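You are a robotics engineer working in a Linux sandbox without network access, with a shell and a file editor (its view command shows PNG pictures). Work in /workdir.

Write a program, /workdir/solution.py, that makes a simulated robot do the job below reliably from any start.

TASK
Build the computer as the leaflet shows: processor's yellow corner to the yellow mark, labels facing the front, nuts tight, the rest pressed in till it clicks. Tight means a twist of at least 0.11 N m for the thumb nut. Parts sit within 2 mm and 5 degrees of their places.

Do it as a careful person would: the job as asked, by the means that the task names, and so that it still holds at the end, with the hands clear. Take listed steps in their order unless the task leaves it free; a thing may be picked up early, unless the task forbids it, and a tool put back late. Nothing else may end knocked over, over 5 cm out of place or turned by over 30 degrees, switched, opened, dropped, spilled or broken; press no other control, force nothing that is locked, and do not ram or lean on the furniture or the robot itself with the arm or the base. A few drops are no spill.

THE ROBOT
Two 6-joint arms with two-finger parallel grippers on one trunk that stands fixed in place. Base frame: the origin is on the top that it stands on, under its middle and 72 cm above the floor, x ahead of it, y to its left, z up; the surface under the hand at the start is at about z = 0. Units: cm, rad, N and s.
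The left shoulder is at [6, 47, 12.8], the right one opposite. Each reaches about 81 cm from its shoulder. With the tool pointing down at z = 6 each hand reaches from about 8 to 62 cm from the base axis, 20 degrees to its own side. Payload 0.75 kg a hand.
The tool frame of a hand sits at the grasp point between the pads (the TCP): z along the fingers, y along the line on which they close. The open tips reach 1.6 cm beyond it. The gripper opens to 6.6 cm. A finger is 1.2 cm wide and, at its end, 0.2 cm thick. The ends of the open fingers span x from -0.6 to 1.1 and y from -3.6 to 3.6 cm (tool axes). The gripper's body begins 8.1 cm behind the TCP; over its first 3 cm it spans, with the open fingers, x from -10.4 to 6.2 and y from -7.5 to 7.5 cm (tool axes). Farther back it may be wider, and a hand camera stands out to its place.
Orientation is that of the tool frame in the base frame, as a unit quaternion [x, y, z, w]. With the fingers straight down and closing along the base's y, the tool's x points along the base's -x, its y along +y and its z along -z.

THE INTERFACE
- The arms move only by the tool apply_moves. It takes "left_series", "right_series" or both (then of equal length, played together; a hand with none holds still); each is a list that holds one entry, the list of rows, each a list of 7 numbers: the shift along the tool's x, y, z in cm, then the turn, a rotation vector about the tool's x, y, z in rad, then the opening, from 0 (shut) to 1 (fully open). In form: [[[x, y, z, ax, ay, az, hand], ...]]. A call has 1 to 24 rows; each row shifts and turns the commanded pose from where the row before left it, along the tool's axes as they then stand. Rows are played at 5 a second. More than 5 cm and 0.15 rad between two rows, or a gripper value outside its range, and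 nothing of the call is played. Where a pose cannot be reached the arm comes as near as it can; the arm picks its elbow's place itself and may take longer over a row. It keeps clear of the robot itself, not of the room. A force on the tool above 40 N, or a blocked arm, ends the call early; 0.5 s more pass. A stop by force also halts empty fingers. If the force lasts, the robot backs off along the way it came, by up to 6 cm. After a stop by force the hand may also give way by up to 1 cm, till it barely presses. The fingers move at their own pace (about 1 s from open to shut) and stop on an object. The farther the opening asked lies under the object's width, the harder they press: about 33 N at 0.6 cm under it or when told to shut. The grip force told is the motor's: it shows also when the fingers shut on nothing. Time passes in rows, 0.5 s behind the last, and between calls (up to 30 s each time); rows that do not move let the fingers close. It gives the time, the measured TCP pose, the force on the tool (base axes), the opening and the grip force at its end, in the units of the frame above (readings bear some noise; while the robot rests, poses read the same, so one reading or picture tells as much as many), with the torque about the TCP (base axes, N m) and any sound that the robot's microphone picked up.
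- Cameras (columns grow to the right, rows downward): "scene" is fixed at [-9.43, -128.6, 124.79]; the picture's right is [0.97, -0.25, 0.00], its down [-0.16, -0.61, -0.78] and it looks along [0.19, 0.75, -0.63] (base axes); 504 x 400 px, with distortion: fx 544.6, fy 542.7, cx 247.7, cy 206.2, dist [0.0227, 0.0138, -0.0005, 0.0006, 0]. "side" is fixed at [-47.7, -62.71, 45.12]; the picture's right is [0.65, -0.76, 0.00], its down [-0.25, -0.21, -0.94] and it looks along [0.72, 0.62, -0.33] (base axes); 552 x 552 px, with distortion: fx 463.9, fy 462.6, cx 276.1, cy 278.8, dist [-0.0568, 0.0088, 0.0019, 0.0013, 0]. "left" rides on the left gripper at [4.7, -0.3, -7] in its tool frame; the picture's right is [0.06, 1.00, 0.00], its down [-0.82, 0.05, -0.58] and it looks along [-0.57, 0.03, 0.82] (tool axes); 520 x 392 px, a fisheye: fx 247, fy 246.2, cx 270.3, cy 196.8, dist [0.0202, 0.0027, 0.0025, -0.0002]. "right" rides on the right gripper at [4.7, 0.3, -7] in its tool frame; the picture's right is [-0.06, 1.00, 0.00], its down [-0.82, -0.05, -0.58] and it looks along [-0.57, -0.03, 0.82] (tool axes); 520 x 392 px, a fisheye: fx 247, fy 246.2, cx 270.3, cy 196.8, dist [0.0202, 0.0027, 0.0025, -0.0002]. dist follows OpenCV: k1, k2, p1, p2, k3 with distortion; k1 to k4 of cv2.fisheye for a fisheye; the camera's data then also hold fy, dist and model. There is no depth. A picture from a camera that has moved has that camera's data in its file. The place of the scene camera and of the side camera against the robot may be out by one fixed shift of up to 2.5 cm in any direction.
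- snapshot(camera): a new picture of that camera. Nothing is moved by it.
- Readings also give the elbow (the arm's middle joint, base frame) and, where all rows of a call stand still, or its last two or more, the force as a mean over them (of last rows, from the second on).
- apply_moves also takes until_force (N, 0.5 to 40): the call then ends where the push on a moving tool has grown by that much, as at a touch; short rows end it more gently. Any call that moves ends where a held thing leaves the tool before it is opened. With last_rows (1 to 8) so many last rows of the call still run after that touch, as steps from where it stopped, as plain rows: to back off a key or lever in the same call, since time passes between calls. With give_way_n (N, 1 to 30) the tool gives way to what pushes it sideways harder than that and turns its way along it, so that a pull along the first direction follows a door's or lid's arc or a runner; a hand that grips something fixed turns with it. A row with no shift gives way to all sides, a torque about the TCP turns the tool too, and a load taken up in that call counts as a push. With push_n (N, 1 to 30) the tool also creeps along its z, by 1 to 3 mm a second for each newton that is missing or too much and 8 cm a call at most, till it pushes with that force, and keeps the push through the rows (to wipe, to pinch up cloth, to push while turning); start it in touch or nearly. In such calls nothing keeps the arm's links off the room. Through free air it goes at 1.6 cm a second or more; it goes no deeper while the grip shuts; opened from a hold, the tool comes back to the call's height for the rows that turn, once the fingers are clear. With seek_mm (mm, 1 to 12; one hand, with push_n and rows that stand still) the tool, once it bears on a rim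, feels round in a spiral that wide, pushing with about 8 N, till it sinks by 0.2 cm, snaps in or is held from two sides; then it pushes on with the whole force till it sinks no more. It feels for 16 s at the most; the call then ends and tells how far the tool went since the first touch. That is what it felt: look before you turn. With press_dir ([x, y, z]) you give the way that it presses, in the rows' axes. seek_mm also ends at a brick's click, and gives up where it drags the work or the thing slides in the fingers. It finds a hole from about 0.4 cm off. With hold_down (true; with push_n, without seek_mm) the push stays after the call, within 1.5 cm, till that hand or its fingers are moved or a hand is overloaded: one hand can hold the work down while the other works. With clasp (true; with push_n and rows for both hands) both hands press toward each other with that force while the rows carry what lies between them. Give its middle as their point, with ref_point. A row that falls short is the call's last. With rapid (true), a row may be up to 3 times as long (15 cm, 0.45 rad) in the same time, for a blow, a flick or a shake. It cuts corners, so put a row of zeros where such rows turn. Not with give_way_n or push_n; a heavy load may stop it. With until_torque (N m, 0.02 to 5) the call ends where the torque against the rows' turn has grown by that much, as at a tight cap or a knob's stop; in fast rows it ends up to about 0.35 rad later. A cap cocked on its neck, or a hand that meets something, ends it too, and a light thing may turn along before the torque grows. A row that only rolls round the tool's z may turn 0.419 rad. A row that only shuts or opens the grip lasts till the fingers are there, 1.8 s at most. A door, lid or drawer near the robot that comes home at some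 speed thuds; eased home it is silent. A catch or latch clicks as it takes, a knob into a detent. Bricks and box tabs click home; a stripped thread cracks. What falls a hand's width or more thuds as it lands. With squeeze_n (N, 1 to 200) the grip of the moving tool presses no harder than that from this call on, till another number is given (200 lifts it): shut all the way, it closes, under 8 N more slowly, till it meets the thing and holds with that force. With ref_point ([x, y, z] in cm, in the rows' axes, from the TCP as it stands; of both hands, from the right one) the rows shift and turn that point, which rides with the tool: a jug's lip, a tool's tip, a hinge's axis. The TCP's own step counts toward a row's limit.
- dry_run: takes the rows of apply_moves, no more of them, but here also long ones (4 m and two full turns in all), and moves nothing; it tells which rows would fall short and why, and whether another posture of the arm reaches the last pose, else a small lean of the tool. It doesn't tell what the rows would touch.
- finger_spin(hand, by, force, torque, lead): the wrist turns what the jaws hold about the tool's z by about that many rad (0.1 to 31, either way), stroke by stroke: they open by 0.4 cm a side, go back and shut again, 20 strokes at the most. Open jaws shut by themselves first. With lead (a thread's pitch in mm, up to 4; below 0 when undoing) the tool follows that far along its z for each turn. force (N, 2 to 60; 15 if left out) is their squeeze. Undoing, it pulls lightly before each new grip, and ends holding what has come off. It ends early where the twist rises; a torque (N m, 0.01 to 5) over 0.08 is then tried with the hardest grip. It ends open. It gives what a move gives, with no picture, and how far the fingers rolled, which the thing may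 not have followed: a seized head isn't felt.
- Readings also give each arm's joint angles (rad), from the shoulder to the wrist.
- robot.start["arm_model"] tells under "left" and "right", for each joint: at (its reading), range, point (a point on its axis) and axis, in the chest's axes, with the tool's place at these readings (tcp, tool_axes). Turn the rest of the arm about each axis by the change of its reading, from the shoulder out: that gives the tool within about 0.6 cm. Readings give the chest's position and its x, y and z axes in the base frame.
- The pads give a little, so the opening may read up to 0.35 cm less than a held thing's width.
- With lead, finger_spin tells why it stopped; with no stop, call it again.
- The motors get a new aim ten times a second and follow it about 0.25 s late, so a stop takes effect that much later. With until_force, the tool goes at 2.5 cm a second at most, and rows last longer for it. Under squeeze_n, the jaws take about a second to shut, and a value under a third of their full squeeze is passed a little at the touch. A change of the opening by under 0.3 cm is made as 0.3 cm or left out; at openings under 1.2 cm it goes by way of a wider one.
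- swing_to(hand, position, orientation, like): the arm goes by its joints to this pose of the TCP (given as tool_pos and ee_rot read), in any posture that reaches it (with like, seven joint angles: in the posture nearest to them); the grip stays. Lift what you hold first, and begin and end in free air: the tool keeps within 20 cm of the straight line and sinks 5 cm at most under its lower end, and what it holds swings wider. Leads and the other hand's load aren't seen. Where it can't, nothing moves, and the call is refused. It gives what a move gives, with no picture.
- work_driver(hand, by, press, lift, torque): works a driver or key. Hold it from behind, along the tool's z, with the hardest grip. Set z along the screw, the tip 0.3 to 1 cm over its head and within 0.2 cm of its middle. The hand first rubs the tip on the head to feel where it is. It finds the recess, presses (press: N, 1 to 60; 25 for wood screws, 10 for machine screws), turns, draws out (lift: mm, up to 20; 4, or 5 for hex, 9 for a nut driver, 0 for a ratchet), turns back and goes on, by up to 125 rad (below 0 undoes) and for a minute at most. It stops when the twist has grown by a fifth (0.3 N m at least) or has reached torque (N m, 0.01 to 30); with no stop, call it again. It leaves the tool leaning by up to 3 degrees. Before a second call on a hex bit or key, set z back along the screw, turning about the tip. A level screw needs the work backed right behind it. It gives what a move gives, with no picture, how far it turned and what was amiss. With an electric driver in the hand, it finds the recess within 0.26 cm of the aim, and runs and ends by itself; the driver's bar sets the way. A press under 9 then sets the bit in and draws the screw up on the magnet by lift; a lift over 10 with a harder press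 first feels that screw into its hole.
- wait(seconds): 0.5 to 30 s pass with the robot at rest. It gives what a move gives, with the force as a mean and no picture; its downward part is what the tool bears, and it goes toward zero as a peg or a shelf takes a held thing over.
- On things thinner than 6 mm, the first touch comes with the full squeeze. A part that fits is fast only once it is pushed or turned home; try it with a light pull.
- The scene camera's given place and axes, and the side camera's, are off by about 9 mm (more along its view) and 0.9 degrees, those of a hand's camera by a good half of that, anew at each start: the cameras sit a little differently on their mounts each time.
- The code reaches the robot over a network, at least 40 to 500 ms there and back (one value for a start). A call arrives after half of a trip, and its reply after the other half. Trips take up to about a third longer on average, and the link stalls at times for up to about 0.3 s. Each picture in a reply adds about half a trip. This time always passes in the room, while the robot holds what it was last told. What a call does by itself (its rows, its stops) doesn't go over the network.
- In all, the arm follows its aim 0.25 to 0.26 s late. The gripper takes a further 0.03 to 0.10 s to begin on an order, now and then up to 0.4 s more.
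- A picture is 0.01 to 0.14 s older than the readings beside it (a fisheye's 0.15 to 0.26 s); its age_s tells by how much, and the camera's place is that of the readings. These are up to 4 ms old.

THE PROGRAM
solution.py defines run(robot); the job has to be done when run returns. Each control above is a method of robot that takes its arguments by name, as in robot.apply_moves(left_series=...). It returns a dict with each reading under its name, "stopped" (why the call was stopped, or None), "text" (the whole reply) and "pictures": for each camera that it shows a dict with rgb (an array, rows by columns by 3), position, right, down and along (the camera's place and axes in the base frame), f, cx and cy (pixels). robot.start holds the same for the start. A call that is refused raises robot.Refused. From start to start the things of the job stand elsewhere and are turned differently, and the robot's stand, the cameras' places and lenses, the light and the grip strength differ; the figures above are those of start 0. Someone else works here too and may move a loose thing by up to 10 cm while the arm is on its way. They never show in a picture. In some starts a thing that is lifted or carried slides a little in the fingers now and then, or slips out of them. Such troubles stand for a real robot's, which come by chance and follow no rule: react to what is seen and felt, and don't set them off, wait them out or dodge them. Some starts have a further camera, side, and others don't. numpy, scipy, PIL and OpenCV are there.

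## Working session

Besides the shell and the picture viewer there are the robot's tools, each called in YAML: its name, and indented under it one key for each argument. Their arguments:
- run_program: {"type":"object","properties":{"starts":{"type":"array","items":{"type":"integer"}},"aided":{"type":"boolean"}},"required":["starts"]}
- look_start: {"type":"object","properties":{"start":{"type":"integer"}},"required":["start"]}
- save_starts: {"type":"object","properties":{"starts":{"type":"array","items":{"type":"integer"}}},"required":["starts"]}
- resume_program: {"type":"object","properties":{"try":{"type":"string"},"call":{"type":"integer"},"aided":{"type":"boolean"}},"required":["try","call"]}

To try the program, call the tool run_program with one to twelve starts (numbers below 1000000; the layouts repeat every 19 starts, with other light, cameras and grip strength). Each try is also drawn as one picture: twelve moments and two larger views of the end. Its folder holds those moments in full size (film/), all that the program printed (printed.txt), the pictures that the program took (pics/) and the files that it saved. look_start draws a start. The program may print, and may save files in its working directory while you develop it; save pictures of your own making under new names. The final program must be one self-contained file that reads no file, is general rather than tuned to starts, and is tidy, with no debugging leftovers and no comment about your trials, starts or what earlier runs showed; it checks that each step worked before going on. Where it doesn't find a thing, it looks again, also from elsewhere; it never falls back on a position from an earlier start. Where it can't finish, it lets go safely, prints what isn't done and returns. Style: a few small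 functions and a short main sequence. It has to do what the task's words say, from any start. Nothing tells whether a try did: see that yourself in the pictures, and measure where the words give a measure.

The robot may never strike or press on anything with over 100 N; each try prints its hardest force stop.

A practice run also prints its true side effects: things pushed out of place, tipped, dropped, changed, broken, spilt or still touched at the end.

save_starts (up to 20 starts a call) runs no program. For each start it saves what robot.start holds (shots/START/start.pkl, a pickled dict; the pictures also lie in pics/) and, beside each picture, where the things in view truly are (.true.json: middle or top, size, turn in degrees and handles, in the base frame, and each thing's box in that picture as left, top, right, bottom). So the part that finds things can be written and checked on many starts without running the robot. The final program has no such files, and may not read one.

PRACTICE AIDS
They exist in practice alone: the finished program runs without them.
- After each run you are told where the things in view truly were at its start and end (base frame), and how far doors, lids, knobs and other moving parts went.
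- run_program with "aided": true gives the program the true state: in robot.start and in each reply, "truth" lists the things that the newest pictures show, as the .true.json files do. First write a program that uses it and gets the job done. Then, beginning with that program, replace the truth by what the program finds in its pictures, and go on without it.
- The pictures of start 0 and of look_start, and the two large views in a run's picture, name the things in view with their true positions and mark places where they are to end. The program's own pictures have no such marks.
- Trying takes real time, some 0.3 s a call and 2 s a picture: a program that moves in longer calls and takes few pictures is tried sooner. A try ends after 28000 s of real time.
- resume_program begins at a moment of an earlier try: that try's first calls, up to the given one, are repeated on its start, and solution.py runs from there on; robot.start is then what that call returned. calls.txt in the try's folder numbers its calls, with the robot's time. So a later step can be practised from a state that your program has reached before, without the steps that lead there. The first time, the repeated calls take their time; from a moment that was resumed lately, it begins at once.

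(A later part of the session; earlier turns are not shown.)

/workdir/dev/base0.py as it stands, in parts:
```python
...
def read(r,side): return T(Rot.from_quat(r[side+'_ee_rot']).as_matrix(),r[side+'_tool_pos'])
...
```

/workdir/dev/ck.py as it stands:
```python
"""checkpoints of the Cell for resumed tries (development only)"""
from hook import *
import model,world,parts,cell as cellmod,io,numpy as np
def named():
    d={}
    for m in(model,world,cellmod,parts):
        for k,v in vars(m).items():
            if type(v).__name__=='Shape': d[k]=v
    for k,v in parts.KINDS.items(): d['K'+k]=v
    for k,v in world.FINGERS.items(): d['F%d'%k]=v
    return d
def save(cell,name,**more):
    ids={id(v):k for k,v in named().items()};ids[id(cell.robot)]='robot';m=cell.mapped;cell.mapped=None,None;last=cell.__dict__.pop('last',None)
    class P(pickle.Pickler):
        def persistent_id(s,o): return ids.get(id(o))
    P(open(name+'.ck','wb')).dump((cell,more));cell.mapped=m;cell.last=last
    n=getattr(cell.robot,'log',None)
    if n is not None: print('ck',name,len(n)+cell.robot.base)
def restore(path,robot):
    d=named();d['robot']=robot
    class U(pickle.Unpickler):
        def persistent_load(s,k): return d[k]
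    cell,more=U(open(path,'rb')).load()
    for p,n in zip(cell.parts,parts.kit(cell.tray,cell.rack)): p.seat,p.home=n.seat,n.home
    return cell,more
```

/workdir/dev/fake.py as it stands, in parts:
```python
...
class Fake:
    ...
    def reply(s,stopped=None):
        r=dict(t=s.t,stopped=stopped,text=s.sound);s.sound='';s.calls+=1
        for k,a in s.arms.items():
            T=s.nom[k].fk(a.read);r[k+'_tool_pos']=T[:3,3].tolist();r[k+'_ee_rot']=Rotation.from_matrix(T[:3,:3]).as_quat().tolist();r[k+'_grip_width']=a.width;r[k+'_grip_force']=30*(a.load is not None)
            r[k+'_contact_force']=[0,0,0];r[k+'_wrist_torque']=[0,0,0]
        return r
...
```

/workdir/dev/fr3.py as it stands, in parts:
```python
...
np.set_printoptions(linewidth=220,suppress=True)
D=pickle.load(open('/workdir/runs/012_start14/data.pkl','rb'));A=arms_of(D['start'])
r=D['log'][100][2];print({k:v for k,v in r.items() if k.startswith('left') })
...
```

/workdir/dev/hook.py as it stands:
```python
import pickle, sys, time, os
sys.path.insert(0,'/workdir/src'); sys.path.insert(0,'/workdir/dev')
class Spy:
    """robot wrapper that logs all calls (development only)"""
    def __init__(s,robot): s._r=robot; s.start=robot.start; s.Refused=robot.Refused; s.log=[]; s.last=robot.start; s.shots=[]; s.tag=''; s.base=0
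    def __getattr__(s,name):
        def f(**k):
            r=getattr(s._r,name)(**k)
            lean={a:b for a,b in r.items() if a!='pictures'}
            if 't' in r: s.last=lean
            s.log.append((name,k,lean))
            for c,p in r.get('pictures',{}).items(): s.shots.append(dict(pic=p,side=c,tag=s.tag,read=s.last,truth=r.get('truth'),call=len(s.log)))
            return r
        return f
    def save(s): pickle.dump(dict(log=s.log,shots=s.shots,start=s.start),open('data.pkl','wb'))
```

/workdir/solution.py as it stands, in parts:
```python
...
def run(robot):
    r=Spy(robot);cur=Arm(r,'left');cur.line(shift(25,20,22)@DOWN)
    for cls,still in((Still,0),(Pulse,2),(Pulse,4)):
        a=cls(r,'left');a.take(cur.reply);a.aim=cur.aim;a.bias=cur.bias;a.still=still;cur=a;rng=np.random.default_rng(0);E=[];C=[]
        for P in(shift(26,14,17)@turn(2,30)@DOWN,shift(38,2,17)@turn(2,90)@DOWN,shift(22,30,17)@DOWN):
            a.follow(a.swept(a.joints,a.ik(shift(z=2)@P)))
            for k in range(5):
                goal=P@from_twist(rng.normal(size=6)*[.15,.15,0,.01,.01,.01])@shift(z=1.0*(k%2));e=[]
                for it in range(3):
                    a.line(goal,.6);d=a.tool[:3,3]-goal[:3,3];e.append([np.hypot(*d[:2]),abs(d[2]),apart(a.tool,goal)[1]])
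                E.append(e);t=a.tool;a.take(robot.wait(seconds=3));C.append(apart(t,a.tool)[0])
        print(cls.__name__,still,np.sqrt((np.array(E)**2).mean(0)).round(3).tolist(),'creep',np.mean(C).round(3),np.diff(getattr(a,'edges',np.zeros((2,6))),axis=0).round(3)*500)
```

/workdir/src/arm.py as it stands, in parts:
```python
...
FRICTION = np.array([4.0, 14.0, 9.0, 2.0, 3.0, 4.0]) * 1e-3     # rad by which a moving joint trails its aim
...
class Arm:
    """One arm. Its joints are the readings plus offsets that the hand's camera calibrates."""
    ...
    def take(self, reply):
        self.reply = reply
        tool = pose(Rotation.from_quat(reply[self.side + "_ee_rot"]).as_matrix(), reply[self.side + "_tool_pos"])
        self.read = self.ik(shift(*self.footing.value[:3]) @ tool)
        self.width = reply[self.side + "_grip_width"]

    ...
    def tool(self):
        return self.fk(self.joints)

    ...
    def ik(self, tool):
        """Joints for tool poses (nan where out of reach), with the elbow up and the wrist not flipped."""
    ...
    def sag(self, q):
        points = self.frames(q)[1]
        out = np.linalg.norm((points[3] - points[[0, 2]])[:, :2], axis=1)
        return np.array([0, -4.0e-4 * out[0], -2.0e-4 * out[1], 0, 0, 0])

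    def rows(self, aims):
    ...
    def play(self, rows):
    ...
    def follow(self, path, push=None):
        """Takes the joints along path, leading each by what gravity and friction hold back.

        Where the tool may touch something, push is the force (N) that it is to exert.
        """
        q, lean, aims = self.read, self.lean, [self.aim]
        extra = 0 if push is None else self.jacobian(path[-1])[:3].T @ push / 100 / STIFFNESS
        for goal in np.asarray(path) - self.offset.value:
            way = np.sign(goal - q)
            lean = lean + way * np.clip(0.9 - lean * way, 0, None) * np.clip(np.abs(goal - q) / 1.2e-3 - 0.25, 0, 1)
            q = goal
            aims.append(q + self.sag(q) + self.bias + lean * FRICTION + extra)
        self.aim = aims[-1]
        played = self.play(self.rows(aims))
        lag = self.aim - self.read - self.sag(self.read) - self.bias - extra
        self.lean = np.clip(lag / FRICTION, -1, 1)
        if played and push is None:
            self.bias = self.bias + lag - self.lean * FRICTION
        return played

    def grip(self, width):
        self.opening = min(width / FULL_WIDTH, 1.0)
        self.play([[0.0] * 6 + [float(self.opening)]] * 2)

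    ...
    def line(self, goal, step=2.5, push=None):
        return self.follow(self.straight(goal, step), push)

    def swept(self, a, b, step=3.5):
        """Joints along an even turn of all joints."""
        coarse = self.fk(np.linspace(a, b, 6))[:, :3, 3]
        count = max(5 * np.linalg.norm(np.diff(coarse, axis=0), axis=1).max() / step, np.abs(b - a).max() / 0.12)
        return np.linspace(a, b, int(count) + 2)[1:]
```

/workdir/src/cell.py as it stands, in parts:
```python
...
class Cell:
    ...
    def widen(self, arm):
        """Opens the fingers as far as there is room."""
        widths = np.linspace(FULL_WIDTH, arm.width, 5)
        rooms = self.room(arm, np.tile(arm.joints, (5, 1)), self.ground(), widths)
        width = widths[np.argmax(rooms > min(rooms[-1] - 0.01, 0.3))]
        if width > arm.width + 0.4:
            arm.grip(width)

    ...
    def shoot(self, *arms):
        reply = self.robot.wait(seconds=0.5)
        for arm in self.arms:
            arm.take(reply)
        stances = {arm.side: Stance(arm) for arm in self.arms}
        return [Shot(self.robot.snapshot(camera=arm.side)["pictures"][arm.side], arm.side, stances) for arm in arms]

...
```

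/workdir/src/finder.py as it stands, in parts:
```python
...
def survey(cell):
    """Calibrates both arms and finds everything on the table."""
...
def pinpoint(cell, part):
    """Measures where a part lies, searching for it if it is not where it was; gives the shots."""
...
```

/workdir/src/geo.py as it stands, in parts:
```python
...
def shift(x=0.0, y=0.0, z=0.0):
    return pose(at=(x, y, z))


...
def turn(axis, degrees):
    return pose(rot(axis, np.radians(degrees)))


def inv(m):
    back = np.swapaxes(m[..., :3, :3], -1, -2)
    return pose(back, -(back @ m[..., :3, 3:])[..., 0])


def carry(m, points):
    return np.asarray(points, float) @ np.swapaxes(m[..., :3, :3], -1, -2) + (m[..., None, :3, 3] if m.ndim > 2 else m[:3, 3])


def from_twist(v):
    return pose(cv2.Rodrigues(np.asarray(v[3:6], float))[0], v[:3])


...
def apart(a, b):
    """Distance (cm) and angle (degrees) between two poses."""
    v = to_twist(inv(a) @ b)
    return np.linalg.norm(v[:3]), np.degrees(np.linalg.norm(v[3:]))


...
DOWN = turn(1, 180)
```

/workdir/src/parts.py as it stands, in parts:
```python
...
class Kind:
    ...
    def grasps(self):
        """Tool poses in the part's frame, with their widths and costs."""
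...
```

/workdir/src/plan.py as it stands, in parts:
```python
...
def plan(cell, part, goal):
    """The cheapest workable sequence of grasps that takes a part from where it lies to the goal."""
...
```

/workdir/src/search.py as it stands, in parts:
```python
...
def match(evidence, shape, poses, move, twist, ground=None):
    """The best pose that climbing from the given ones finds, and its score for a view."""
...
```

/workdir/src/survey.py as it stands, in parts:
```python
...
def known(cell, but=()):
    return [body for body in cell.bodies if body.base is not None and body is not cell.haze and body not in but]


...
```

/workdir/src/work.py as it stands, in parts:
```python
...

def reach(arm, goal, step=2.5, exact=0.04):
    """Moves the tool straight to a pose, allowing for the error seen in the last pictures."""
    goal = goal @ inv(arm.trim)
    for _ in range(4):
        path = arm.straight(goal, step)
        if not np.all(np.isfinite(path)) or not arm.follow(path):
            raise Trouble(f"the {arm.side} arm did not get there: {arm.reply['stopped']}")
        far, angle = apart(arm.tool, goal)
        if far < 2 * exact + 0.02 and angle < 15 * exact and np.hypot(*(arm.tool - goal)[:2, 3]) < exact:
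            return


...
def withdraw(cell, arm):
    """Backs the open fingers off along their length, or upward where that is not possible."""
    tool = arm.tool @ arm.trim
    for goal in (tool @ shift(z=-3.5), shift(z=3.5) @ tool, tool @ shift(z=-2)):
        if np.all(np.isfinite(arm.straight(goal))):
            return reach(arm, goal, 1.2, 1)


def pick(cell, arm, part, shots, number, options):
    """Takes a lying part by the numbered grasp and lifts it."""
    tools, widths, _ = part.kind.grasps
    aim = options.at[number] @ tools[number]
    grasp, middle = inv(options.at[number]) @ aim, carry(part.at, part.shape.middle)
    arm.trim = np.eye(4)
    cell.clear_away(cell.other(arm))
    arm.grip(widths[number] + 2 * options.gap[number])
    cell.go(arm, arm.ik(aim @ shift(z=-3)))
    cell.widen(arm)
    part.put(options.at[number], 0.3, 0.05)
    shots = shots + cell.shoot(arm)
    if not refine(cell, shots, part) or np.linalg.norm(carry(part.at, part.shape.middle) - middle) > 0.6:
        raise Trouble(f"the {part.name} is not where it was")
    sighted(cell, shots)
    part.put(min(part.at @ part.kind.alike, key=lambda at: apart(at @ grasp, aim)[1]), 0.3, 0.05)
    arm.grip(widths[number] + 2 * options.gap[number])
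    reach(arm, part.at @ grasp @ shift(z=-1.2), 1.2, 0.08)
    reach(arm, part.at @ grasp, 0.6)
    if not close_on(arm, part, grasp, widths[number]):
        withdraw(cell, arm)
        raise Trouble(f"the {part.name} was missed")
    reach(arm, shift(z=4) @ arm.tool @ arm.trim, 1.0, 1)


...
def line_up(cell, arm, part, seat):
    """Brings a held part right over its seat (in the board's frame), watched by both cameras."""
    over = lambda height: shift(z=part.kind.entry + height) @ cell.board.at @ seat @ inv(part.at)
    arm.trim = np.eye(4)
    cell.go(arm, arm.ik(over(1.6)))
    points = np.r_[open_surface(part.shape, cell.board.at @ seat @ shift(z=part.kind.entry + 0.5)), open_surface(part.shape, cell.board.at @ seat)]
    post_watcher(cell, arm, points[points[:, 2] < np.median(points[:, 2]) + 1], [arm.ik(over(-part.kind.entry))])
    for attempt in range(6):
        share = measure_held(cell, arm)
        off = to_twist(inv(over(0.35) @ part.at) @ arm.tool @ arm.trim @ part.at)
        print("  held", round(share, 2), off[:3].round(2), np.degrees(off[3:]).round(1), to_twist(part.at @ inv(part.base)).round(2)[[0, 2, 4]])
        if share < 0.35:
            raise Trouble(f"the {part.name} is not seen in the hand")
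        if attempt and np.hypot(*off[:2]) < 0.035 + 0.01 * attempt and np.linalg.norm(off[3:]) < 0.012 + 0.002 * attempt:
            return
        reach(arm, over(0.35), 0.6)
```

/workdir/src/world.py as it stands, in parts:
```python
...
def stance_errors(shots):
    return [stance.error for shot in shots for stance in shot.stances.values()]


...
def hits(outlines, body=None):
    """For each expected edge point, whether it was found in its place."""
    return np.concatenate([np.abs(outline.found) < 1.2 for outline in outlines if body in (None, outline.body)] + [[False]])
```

run_program:
  starts: [14]
  aided: true

```text
start 14: the program crashed; ended at 45 s after 22 calls; force stops 0; side effects: none; picture: runs/013_start14/film.png
truly, at the start (base frame, cm): processor middle [23.1, -21.8, 1.5], turned -1.0 degrees; heat sink middle [53.3, -38.7, 1.7], turned 47.0 degrees; thumb nut middle [28.7, -17.2, 1.5], turned 155.0 degrees; thumb nut middle [29.3, -22.3, 2.6], turned -81.0 degrees; thumb nut middle [29.8, -25.8, 2.6], turned -81.0 degrees; thumb nut middle [30.4, -29.2, 2.6], turned -81.0 degrees; cooling fan middle [25.5, -36.6, 1.4], turned -22.0 degrees; memory stick middle [30.1, 35.5, 2.3], turned 25.0 degrees; memory stick middle [32.0, 31.4, 2.3], turned 25.0 degrees; graphics card middle [25.9, 44.7, 4.1], turned -65.0 degrees; network card middle [28.5, 40.5, 3.7], turned -65.0 degrees; disk drive middle [34.9, -32.6, 5.6], turned -81.0 degrees; disk drive middle [39.5, -31.8, 5.6], turned -81.0 degrees; coin cell middle [23.8, -26.5, 1.5], turned -81.0 degrees; beeper middle [16.3, -2.4, 0.6], turned 178.0 degrees; mainboard frame middle [33.8, 4.0, 2.5], turned -90.0 degrees
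truly, at the end (base frame, cm): processor middle [23.1, -21.8, 1.5], turned -1.0 degrees; heat sink middle [53.3, -38.7, 1.7], turned 47.0 degrees; thumb nut middle [28.7, -17.2, 1.5], turned 155.0 degrees; thumb nut middle [29.3, -22.3, 2.6], turned -81.0 degrees; thumb nut middle [29.8, -25.8, 2.6], turned -81.0 degrees; thumb nut middle [30.4, -29.2, 2.6], turned -81.0 degrees; cooling fan middle [25.5, -36.6, 1.4], turned -22.0 degrees; memory stick middle [30.1, 35.5, 2.3], turned 25.0 degrees; memory stick middle [32.0, 31.4, 2.3], turned 25.0 degrees; graphics card middle [25.9, 44.7, 4.1], turned -65.0 degrees; network card middle [28.5, 40.5, 3.7], turned -65.0 degrees; disk drive middle [34.9, -32.6, 5.6], turned -81.0 degrees; disk drive middle [39.5, -31.8, 5.6], turned -81.0 degrees; coin cell middle [23.8, -26.5, 1.5], turned -81.0 degrees; beeper middle [16.3, -2.4, 0.6], turned 178.0 degrees; mainboard frame middle [33.8, 4.0, 2.5], turned -90.0 degrees
Traceback (most recent call last):
  File "solution.py", line 25, in run
    a.follow(a.swept(a.joints,a.ik(shift(z=2)@P)))
             ~~~~~~~^^^^^^^^^^^^^^^^^^^^^^^^^^^^^
  File "/workdir/src/arm.py", line 175, in swept
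    return np.linspace(a, b, int(count) + 2)[1:]
                             ~~~^^^^^^^
ValueError: cannot convert float NaN to integer
```

```bash
cd /workdir && sed -i 's/shift(38,2,17)/shift(35,6,15)/' solution.py && cd dev && python - <<'E'
from fake import *
import runpy
runpy.run_path('/workdir/solution.py')['run'](Fake(14))
E
```

```text
Still 0 [[0.022, 0.014, 0.05], [0.017, 0.012, 0.041], [0.016, 0.012, 0.037]] creep 0.0 [[0. 0. 0. 0. 0. 0.]]
Pulse 2 [[0.023, 0.044, 0.075], [0.022, 0.019, 0.053], [0.022, 0.019, 0.053]] creep 0.0 [[ 3.5 12.   8.   1.5  2.5  3.5]]
Pulse 4 [[0.023, 0.044, 0.079], [0.019, 0.023, 0.062], [0.019, 0.023, 0.062]] creep 0.0 [[ 3.5 12.5  8.   1.5  2.5  3.5]]
```

run_program:
  starts: [14]
  aided: true

```text
start 14: the program ran to its end; ended at 433 s after 190 calls; force stops 0; side effects: none; picture: runs/014_start14/film.png
truly, at the start (base frame, cm): processor middle [23.1, -21.8, 1.5], turned -1.0 degrees; heat sink middle [53.3, -38.7, 1.7], turned 47.0 degrees; thumb nut middle [28.7, -17.2, 1.5], turned 155.0 degrees; thumb nut middle [29.3, -22.3, 2.6], turned -81.0 degrees; thumb nut middle [29.8, -25.8, 2.6], turned -81.0 degrees; thumb nut middle [30.4, -29.2, 2.6], turned -81.0 degrees; cooling fan middle [25.5, -36.6, 1.4], turned -22.0 degrees; memory stick middle [30.1, 35.5, 2.3], turned 25.0 degrees; memory stick middle [32.0, 31.4, 2.3], turned 25.0 degrees; graphics card middle [25.9, 44.7, 4.1], turned -65.0 degrees; network card middle [28.5, 40.5, 3.7], turned -65.0 degrees; disk drive middle [34.9, -32.6, 5.6], turned -81.0 degrees; disk drive middle [39.5, -31.8, 5.6], turned -81.0 degrees; coin cell middle [23.8, -26.5, 1.5], turned -81.0 degrees; beeper middle [16.3, -2.4, 0.6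], turned 178.0 degrees; mainboard frame middle [33.8, 4.0, 2.5], turned -90.0 degrees
truly, at the end (base frame, cm): processor middle [23.1, -21.8, 1.5], turned -1.0 degrees; heat sink middle [53.3, -38.7, 1.7], turned 47.0 degrees; thumb nut middle [28.7, -17.2, 1.5], turned 155.0 degrees; thumb nut middle [29.3, -22.3, 2.6], turned -81.0 degrees; thumb nut middle [29.8, -25.8, 2.6], turned -81.0 degrees; thumb nut middle [30.4, -29.2, 2.6], turned -81.0 degrees; cooling fan middle [25.5, -36.6, 1.4], turned -22.0 degrees; memory stick middle [30.1, 35.5, 2.3], turned 25.0 degrees; memory stick middle [32.0, 31.4, 2.3], turned 25.0 degrees; graphics card middle [25.9, 44.7, 4.1], turned -65.0 degrees; network card middle [28.5, 40.5, 3.7], turned -65.0 degrees; disk drive middle [34.9, -32.6, 5.6], turned -81.0 degrees; disk drive middle [39.5, -31.8, 5.6], turned -81.0 degrees; coin cell middle [23.8, -26.5, 1.5], turned -81.0 degrees; beeper middle [16.3, -2.4, 0.6], turned 178.0 degrees; card holder middle [29.0, 38.0, 1.3], turned -65.0 degrees
Still 0 [[0.093, 0.178, 0.418], [0.073, 0.134, 0.373], [0.091, 0.116, 0.341]] creep 0.073 [[0. 0. 0. 0. 0. 0.]]
Pulse 2 [[0.082, 0.165, 0.302], [0.091, 0.074, 0.228], [0.079, 0.075, 0.293]] creep 0.036 [[1.5 8.  7.5 0.5 2.  1. ]]
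Pulse 4 [[0.107, 0.149, 0.287], [0.072, 0.103, 0.298], [0.09, 0.145, 0.299]] creep 0.043 [[3.  7.  6.  4.5 1.  2.5]]
```

```bash
cd /workdir && cat > solution.py <<'E'
import sys; sys.path.insert(0,'/workdir/dev')
from hook import *
from arm import *
np.set_printoptions(linewidth=250,suppress=True)
def run(robot):
    r=Spy(robot);a=Arm(r,'left');a.line(shift(26,14,17)@turn(2,30)@DOWN);a.line(shift(26,14,15)@turn(2,30)@DOWN)
    J=lambda:np.delete(a.reply['left_joint angles'],2)*(-1,1,1,-1,1,-1)
    def go(d,still=0):
        b=a.aim+d;a.play(a.rows([a.aim]+[b]*(1+still)));a.aim=b
    q0=J();out=[]
    for k in range(8): go(np.zeros(6));out.append(J()-q0)
    print('zero',(np.array(out).T*1e3).round().astype(int).tolist())
    for j,st,n in((0,1,10),(1,3,12),(2,2,12),(3,2,8),(4,2,8)):
        q0=J();out=[]
        for s in[1]*n+[0]*3+[-1]*(2*n)+[1]*n: go(np.eye(6)[j]*st*s*1e-3);out.append(J()-q0)
        out=(np.array(out)*1e3).round().astype(int);print(j+1,st,*out[:,j],'| others',np.ptp(out,axis=0))
    r.save()
E
```

```text
(no output)
```

run_program:
  starts: [14]
  aided: true

```text
start 14: the program ran to its end; ended at 214 s after 225 calls; force stops 0; side effects: none; picture: runs/015_start14/film.png
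truly, at the start (base frame, cm): processor middle [23.1, -21.8, 1.5], turned -1.0 degrees; heat sink middle [53.3, -38.7, 1.7], turned 47.0 degrees; thumb nut middle [28.7, -17.2, 1.5], turned 155.0 degrees; thumb nut middle [29.3, -22.3, 2.6], turned -81.0 degrees; thumb nut middle [29.8, -25.8, 2.6], turned -81.0 degrees; thumb nut middle [30.4, -29.2, 2.6], turned -81.0 degrees; cooling fan middle [25.5, -36.6, 1.4], turned -22.0 degrees; memory stick middle [30.1, 35.5, 2.3], turned 25.0 degrees; memory stick middle [32.0, 31.4, 2.3], turned 25.0 degrees; graphics card middle [25.9, 44.7, 4.1], turned -65.0 degrees; network card middle [28.5, 40.5, 3.7], turned -65.0 degrees; disk drive middle [34.9, -32.6, 5.6], turned -81.0 degrees; disk drive middle [39.5, -31.8, 5.6], turned -81.0 degrees; coin cell middle [23.8, -26.5, 1.5], turned -81.0 degrees; beeper middle [16.3, -2.4, 0.6], turned 178.0 degrees; mainboard frame middle [33.8, 4.0, 2.5], turned -90.0 degrees
truly, at the end (base frame, cm): processor middle [23.1, -21.8, 1.5], turned -1.0 degrees; heat sink middle [53.3, -38.7, 1.7], turned 47.0 degrees; thumb nut middle [28.7, -17.2, 1.5], turned 155.0 degrees; thumb nut middle [29.3, -22.3, 2.6], turned -81.0 degrees; thumb nut middle [29.8, -25.8, 2.6], turned -81.0 degrees; thumb nut middle [30.4, -29.2, 2.6], turned -81.0 degrees; cooling fan middle [25.5, -36.6, 1.4], turned -22.0 degrees; memory stick middle [30.1, 35.5, 2.3], turned 25.0 degrees; memory stick middle [32.0, 31.4, 2.3], turned 25.0 degrees; graphics card middle [25.9, 44.7, 4.1], turned -65.0 degrees; network card middle [28.5, 40.5, 3.7], turned -65.0 degrees; disk drive middle [34.9, -32.6, 5.6], turned -81.0 degrees; disk drive middle [39.5, -31.8, 5.6], turned -81.0 degrees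; coin cell middle [23.8, -26.5, 1.5], turned -81.0 degrees; beeper middle [16.3, -2.4, 0.6], turned 178.0 degrees; mainboard frame middle [33.8, 4.0, 2.5], turned -90.0 degrees
zero [[0, -2, -2, -2, -2, -2, -2, -2], [0, 0, 0, 2, 2, 2, 2, 2], [2, 3, 3, 3, 5, 5, 5, 5], [2, 2, 2, 2, 2, 2, 2, 2], [-2, -2, -3, -3, -3, -3, -3, -3], [0, 0, 0, 0, 0, 0, 0, 0]]
1 1 0 0 0 0 0 2 2 5 5 5 5 5 5 5 5 7 7 7 5 5 5 5 3 3 3 0 0 -2 -3 -3 -3 -7 -7 -7 -7 -7 -7 -7 -7 -7 -5 -5 0 | others [14  3  7  2  7  9]
2 3 0 4 4 7 13 16 21 21 27 28 30 35 35 35 35 35 35 37 37 35 35 35 32 30 30 21 21 21 14 14 9 6 -5 -5 -5 -5 -12 -14 -15 -15 -17 -17 -17 -17 -17 -17 -17 -15 -7 -7 -7 | others [ 2 54  5  5  8  7]
3 2 0 0 0 1 3 10 10 12 12 12 14 14 14 14 14 15 15 15 15 14 14 14 12 8 8 3 0 -2 -4 -4 -4 -4 -6 -13 -18 -20 -20 -21 -21 -23 -23 -23 -21 -20 -14 -14 -14 -13 -11 -9 -7 | others [ 0  9 38  4 12  2]
4 2 0 0 0 5 7 7 7 14 14 14 14 14 14 14 14 5 5 5 5 0 -4 -4 -4 -4 -12 -12 -12 -12 -12 -12 -12 -12 -12 -5 -5 | others [ 0  0  4 26  7  5]
5 2 0 0 0 0 9 9 9 9 9 9 9 9 9 9 9 9 9 10 -2 -2 -2 -2 -2 -2 -14 -14 -14 -14 -14 -14 -14 -14 -7 -7 -7 | others [ 0  2  4  4 24  1]
```

```bash
cd /workdir
cat > solution.py <<'E'
import sys; sys.path.insert(0,'/workdir/dev')
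from hook import *
from arm import *
np.set_printoptions(linewidth=250,suppress=True)
def run(robot):
    r=Spy(robot);a=Arm(r,'left');a.line(shift(26,14,19)@turn(2,30)@DOWN)
    def go(aims): a.play(a.rows([a.aim]+aims));a.aim=aims[-1]
    for name,back,prof in(('fast',.02,[1,1,0,0,0]),('mid',.025,[1,1,.66,.33,0,0,0]),('ease',.025,[1,1,.5,.2,.05,0,0]),('big',.04,[1,1,.5,0,0,0])):
        rng=np.random.default_rng(0);E=[];Q=[];Dn=[];edge=None
        for P in(shift(26,14,15)@turn(2,30)@DOWN,shift(35,6,14)@turn(2,90)@DOWN):
            a.follow(a.swept(a.joints,a.ik(shift(z=2)@P)));edge=None
            for k in range(3):
                goal=P@from_twist(rng.normal(size=6)*[.15,.15,0,.01,.01,.01]);g=a.ik(goal);low=a.ik(shift(z=-.8)@goal);way=np.where(low-g>-1e-3,1,-1);e=[]
                if edge is None: edge=a.sag(g)+a.bias+way*FRICTION*.8
                for it in range(4):
                    go([g+edge-way*(back+2*FRICTION*(p==1))*p for p in prof]);err=g-a.read;edge=edge+err*(.9 if k+it==0 else .5)
                    d=a.tool[:3,3]-goal[:3,3];e.append([np.hypot(*d[:2]),abs(d[2]),apart(a.tool,goal)[1]]);Q.append(err) if k+it else 0
                E.append(e);t=a.tool[:3,3];go([a.aim+low-g]*3);d=a.tool[:3,3]-t;Dn.append([np.hypot(*d[:2]),abs(d[2]+.8)])
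        print(name,np.sqrt((np.array(E)**2).mean(0)).round(2).tolist(),'q',(np.std(Q,0)*1e3).round(1),'down',np.sqrt((np.array(Dn)**2).mean(0)).round(2))
E
```

```text
(no output)
```

run_program:
  starts: [14]
  aided: true

```text
start 14: the program ran to its end; ended at 254 s after 129 calls; force stops 0; side effects: none; picture: runs/016_start14/film.png
truly, at the start (base frame, cm): processor middle [23.1, -21.8, 1.5], turned -1.0 degrees; heat sink middle [53.3, -38.7, 1.7], turned 47.0 degrees; thumb nut middle [28.7, -17.2, 1.5], turned 155.0 degrees; thumb nut middle [29.3, -22.3, 2.6], turned -81.0 degrees; thumb nut middle [29.8, -25.8, 2.6], turned -81.0 degrees; thumb nut middle [30.4, -29.2, 2.6], turned -81.0 degrees; cooling fan middle [25.5, -36.6, 1.4], turned -22.0 degrees; memory stick middle [30.1, 35.5, 2.3], turned 25.0 degrees; memory stick middle [32.0, 31.4, 2.3], turned 25.0 degrees; graphics card middle [25.9, 44.7, 4.1], turned -65.0 degrees; network card middle [28.5, 40.5, 3.7], turned -65.0 degrees; disk drive middle [34.9, -32.6, 5.6], turned -81.0 degrees; disk drive middle [39.5, -31.8, 5.6], turned -81.0 degrees; coin cell middle [23.8, -26.5, 1.5], turned -81.0 degrees; beeper middle [16.3, -2.4, 0.6], turned 178.0 degrees; mainboard frame middle [33.8, 4.0, 2.5], turned -90.0 degrees
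truly, at the end (base frame, cm): processor middle [23.1, -21.8, 1.5], turned -1.0 degrees; heat sink middle [53.3, -38.7, 1.7], turned 47.0 degrees; thumb nut middle [28.7, -17.2, 1.5], turned 155.0 degrees; thumb nut middle [29.3, -22.3, 2.6], turned -81.0 degrees; thumb nut middle [29.8, -25.8, 2.6], turned -81.0 degrees; thumb nut middle [30.4, -29.2, 2.6], turned -81.0 degrees; cooling fan middle [25.5, -36.6, 1.4], turned -22.0 degrees; memory stick middle [30.1, 35.5, 2.3], turned 25.0 degrees; memory stick middle [32.0, 31.4, 2.3], turned 25.0 degrees; graphics card middle [25.9, 44.7, 4.1], turned -65.0 degrees; network card middle [28.5, 40.5, 3.7], turned -65.0 degrees; disk drive middle [34.9, -32.6, 5.6], turned -81.0 degrees; disk drive middle [39.5, -31.8, 5.6], turned -81.0 degrees; coin cell middle [23.8, -26.5, 1.5], turned -81.0 degrees; beeper middle [16.3, -2.4, 0.6], turned 178.0 degrees; mainboard frame middle [33.8, 4.0, 2.5], turned -90.0 degrees
fast [[0.15, 0.14, 0.34], [0.18, 0.15, 0.28], [0.18, 0.1, 0.25], [0.13, 0.11, 0.2]] q [2.6 4.9 7.5 2.4 5.5 3. ] down [0.07 0.08]
mid [[0.1, 0.09, 0.21], [0.08, 0.12, 0.26], [0.12, 0.12, 0.25], [0.12, 0.1, 0.19]] q [1.9 3.7 4.8 2.7 3.8 2.4] down [0.05 0.08]
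ease [[0.1, 0.14, 0.21], [0.09, 0.05, 0.21], [0.09, 0.1, 0.23], [0.1, 0.08, 0.23]] q [1.6 2.3 4.  2.3 2.9 2.8] down [0.07 0.06]
big [[0.16, 0.18, 0.27], [0.16, 0.14, 0.27], [0.15, 0.14, 0.25], [0.13, 0.05, 0.3]] q [2.3 3.7 5.3 3.2 4.5 3.7] down [0.05 0.05]
```

```bash
cd /workdir && python - <<'E'
s=open('src/arm.py').read()
s=s.replace("played = self.play(self.rows(aims))","played = self.play(self.rows(aims + aims[-1:]))")
open('src/arm.py','w').write(s)
s=open('src/work.py').read()
s=s.replace("def reach(arm, goal, step=2.5, exact=0.04):","def reach(arm, goal, step=2.5, exact=0.05):").replace("    for _ in range(4):\n        path","    for attempt in range(7):\n        path")
s=s.replace("if far < 2 * exact + 0.02 and angle < 15 * exact and np.hypot(*(arm.tool - goal)[:2, 3]) < exact:","within = exact + 0.008 * attempt\n        if far < 2 * within and angle < 15 * within and np.hypot(*(arm.tool - goal)[:2, 3]) < within:")
s=s.replace("reach(arm, part.at @ grasp @ shift(z=-1.2), 1.2, 0.08)\n    reach(arm, part.at @ grasp, 0.6)","reach(arm, part.at @ grasp @ shift(z=-1.2), 1.2, 0.12)\n    reach(arm, part.at @ grasp, 1.5, 0.07)")
s=s.replace("        print(\"  held\"","        if attempt < 9: log = (\"  held\"").replace('''        if share < 0.35:''','''        if share < 0.25:''')
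s=s.replace("< 0.035 + 0.01 * attempt and np.linalg.norm(off[3:]) < 0.012 + 0.002 * attempt:\n            return","< 0.05 + 0.01 * attempt and np.linalg.norm(off[3:]) < 0.015 + 0.002 * attempt:\n            break").replace("        reach(arm, over(0.35), 0.6)\n","        reach(arm, over(0.35), 1.0)\n    print(attempt, *log)\n")
open('src/work.py','w').write(s)
E
cat > dev/ex.py <<'E'
from hook import *
from work import *
import ck,traceback,re
np.set_printoptions(linewidth=250,suppress=True,precision=2)
PLAIN=re.compile(r'^(t:|left|right|chest)')
def extra(text): return ' '.join(l[:110] for l in text.split('\n') if l and not PLAIN.match(l))
def state(cell,arm,goal,tag):
    p=arm.load;d=(arm.tool@arm.trim@p.at)[:3,3]-goal[:3,3];return f"{tag}:{d[0]:.2f},{d[1]:.2f},{d[2]:.2f} F{arm.reply[arm.side+'_contact_force'][2]:.0f} {extra(arm.heard)}|"
def begin(robot,path=None,base=0):
    r=Spy(robot);r.base=base
    if path: 
        cell,more=ck.restore('/workdir/runs/'+path+'.ck',r)
        for a in cell.arms: a.take(robot.start)
    else: cell=Cell(r);more={};print([p.name for p in survey(cell)]);ck.save(cell,'survey')
    return r,cell,more
def fetch(cell,p,k):
    shots=pinpoint(cell,p);cost,chain,pi,pl=plan(cell,p,cell.board.at@p.seat);arm,i=chain[0]
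    pick(cell,arm,p,shots,i,pi);seat=inv(cell.board.at)@pl.at[i];print(p.name,arm.side,'w',arm.width,'tilt',round(np.degrees(np.arccos(-(pl.at[i]@p.kind.grasps[0][i])[2,2].clip(-1,1)))))
    line_up(cell,arm,p,seat);ck.save(cell,f'over{k}',seat=seat,last=cell.last,gap=pl.gap[i]);return arm,seat,pl.gap[i]
def shove(cell,arm,seat,forces):
    p=arm.load;goal=cell.board.at@seat;arm.line(goal@inv(p.at)@inv(arm.trim),.5,push=0*Z);out=state(cell,arm,goal,'0')
    for F in forces:
        ok=arm.follow([arm.joints],push=-F*Z);out+=state(cell,arm,goal,F)
        if not ok or 'click' in arm.heard: break
    arm.follow([arm.joints],push=0*Z);print('  ',out)
def let_go(cell,arm,gap,k):
    p=arm.load;at=arm.tool@arm.trim@p.at;arm.grip(arm.width+.15+2*gap);arm.load=None;p.put(at,.2,.2,.2,.05,.05,.05,pivot=carry(at,p.shape.middle));withdraw(cell,arm);cell.widen(arm)
    shots=cell.shoot(*cell.arms);cell.board.put(cell.board.at,0.1,0.1,1e-3,1e-4,1e-4,0.003)
    o=fit(shots,known(cell),[p,cell.board],[p.error,cell.board.error,*stance_errors(shots)],(8,5,3,2));m=inv(cell.board.at@p.seat)@p.at
    print('   after',hits(o,p).mean().round(2),m[:3,3],m[:3,2]);ck.save(cell,f'in{k}',last=(shots,o),part=p)
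E
cat > solution.py <<'E'
import sys; sys.path.insert(0,'/workdir/dev')
from ex import *
def run(robot):
    r,cell,more=begin(robot,'012_start14/survey',83)
    try:
        for k in range(5):
            p=cell.parts[k];arm,seat,gap=fetch(cell,p,k)
            shove(cell,arm,seat,(5,10,15,20,25) if p.kind.presser else (3,6));let_go(cell,arm,gap,k)
    except Exception: traceback.print_exc(file=sys.stdout)
    finally: r.save()
E
head -3 runs/012_start14/calls.txt | cut -c1-200; sed -n 82,85p runs/012_start14/calls.txt | cut -c1-100
```

```text
1 3.7 s apply_moves
2 7.2 s apply_moves
3 8.5 s wait
82 184.8 s wait
83 185.0 s snapshot
84 213.9 s apply_moves
85 218.2 s apply_moves
```

resume_program:
  try: "012_start14"
  call: 83
  aided: true

```text
start 14: the program ran to its end; ended at 283 s after 55 calls; force stops 1, the hardest at 40 N; side effects: none; picture: runs/017_start14/film.png
truly, at the start (base frame, cm): processor middle [23.1, -21.8, 1.5], turned -1.0 degrees; heat sink middle [53.3, -38.7, 1.7], turned 47.0 degrees; thumb nut middle [28.7, -17.2, 1.5], turned 155.0 degrees; thumb nut middle [29.3, -22.3, 2.6], turned -81.0 degrees; thumb nut middle [29.8, -25.8, 2.6], turned -81.0 degrees; thumb nut middle [30.4, -29.2, 2.6], turned -81.0 degrees; cooling fan middle [25.5, -36.6, 1.4], turned -22.0 degrees; memory stick middle [30.1, 35.5, 2.3], turned 25.0 degrees; memory stick middle [32.0, 31.4, 2.3], turned 25.0 degrees; graphics card middle [25.9, 44.7, 4.1], turned -65.0 degrees; network card middle [28.5, 40.5, 3.7], turned -65.0 degrees; disk drive middle [34.9, -32.6, 5.6], turned -81.0 degrees; disk drive middle [39.5, -31.8, 5.6], turned -81.0 degrees; coin cell middle [23.8, -26.5, 1.5], turned -81.0 degrees; beeper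 middle [16.3, -2.4, 0.6], turned 178.0 degrees; mainboard frame middle [33.8, 4.0, 2.5], turned -90.0 degrees
truly, at the end (base frame, cm): processor middle [23.1, -21.8, 1.5], turned -1.0 degrees; heat sink middle [53.3, -38.7, 1.7], turned 47.0 degrees; thumb nut middle [28.7, -17.2, 1.5], turned 155.0 degrees; thumb nut middle [29.3, -22.3, 2.6], turned -81.0 degrees; thumb nut middle [29.8, -25.8, 2.6], turned -81.0 degrees; thumb nut middle [30.4, -29.2, 2.6], turned -81.0 degrees; cooling fan middle [25.5, -36.6, 1.4], turned -22.0 degrees; memory stick middle [30.1, 35.5, 2.3], turned 25.0 degrees; memory stick middle [32.0, 31.4, 2.3], turned 25.0 degrees; graphics card middle [25.9, 44.7, 4.1], turned -65.0 degrees; network card middle [28.5, 40.5, 3.7], turned -65.0 degrees; disk drive middle [34.9, -32.6, 5.6], turned -81.0 degrees; disk drive middle [39.5, -31.8, 5.6], turned -81.0 degrees; coin cell middle [23.8, -26.5, 1.5], turned -81.0 degrees; beeper middle [25.8, 13.7, 2.6], turned -121.0 degrees; parts holder middle [31.5, -27.0, 1.3], turned -81.0 degrees
beeper left w 1.05 tilt 0
1   held 0.33 [-0.01  0.03  0.01] [-0.8 -0.2  0.1] [ 0.02 -0.06  0.01]
ck over0 119
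   0:0.00,-0.05,0.09 F11 |5:0.02,-0.08,-0.00 F12 heard: snap|10:0.01,-0.09,-0.02 F19 |15:-0.01,-0.08,-0.12 F27 |20:0.00,-0.05,-0.12 F4 stops so far: 1, the hardest at 40 N stopped in row 2 (left hand): the force on the tool passed its limit at 40 N (the readings are from after the |
   after 0.73 [ 0.02 -0.03 -0.09] [ 0.01 -0.    1.  ]
ck in0 131
Traceback (most recent call last):
  File "solution.py", line 7, in run
    p=cell.parts[k];arm,seat,gap=fetch(cell,p,k)
                                 ~~~~~^^^^^^^^^^
  File "/workdir/dev/ex.py", line 17, in fetch
    shots=pinpoint(cell,p);cost,chain,pi,pl=plan(cell,p,cell.board.at@p.seat);arm,i=chain[0]
                                            ~~~~^^^^^^^^^^^^^^^^^^^^^^^^^^^^^
  File "/workdir/src/plan.py", line 91, in plan
    raise Trouble(f"no way to hold the {part.name}")
cell.Trouble: no way to hold the coin cell
```

```bash
cd /workdir; ls; ls src dev runs; wc -l src/*.py dev/*.py
```

```text
dev
exp.py
mont.py
pics
runs
shots
solution.py
src
start0
summ.py
tmp
dev:
__pycache__
an.py
base0.py
c1.py
c2.py
cal3.pkl
cam0.py
ck.py
cm.py
collect.py
ex.py
fake.py
fitk.py
fr.py
fr2.py
fr3.py
g1.py
g10.py
g2.py
g3.py
g4.py
g5.py
g6.py
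g7.py
g8.py
g9.py
hook.py
kin0.py
lab.py
lg.py
o2.py
ortho.py
sfm.py
t1.py
t2.py
t3.py
t4.py
v1.py
v2.py
v3.py
v5.py

runs:
002_start9
003_start0
004_start3
005_start3
006_start3
007_start3
008_start3
009_start11
009_start14
010_start11
010_start14
011_start0
011_start16
011_start17
011_start5
012_start14
013_start14
014_start14
015_start14
016_start14
017_start14

src:
__pycache__
arm.py
cell.py
finder.py
geo.py
model.py
parts.py
plan.py
search.py
solid.py
space.py
survey.py
vision.py
work.py
world.py
   175 src/arm.py
   149 src/cell.py
   174 src/finder.py
    85 src/geo.py
    53 src/model.py
    70 src/parts.py
    91 src/plan.py
   124 src/search.py
   118 src/solid.py
    57 src/space.py
    85 src/survey.py
   142 src/vision.py
   118 src/work.py
    93 src/world.py
    16 dev/an.py
    39 dev/base0.py
    27 dev/c1.py
    12 dev/c2.py
    18 dev/cam0.py
    25 dev/ck.py
    24 dev/cm.py
    34 dev/collect.py
    30 dev/ex.py
    40 dev/fake.py
    31 dev/fitk.py
    25 dev/fr.py
     5 dev/fr2.py
    11 dev/fr3.py
    18 dev/g1.py
    14 dev/g10.py
    18 dev/g2.py
    19 dev/g3.py
    20 dev/g4.py
    41 dev/g5.py
    31 dev/g6.py
    34 dev/g7.py
    12 dev/g8.py
     9 dev/g9.py
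    15 dev/hook.py
    14 dev/kin0.py
   103 dev/lab.py
     8 dev/lg.py
     7 dev/o2.py
    33 dev/ortho.py
    57 dev/sfm.py
    26 dev/t1.py
    10 dev/t2.py
    11 dev/t3.py
    21 dev/t4.py
    16 dev/v1.py
     5 dev/v2.py
     5 dev/v3.py
    12 dev/v5.py
  2430 total
```

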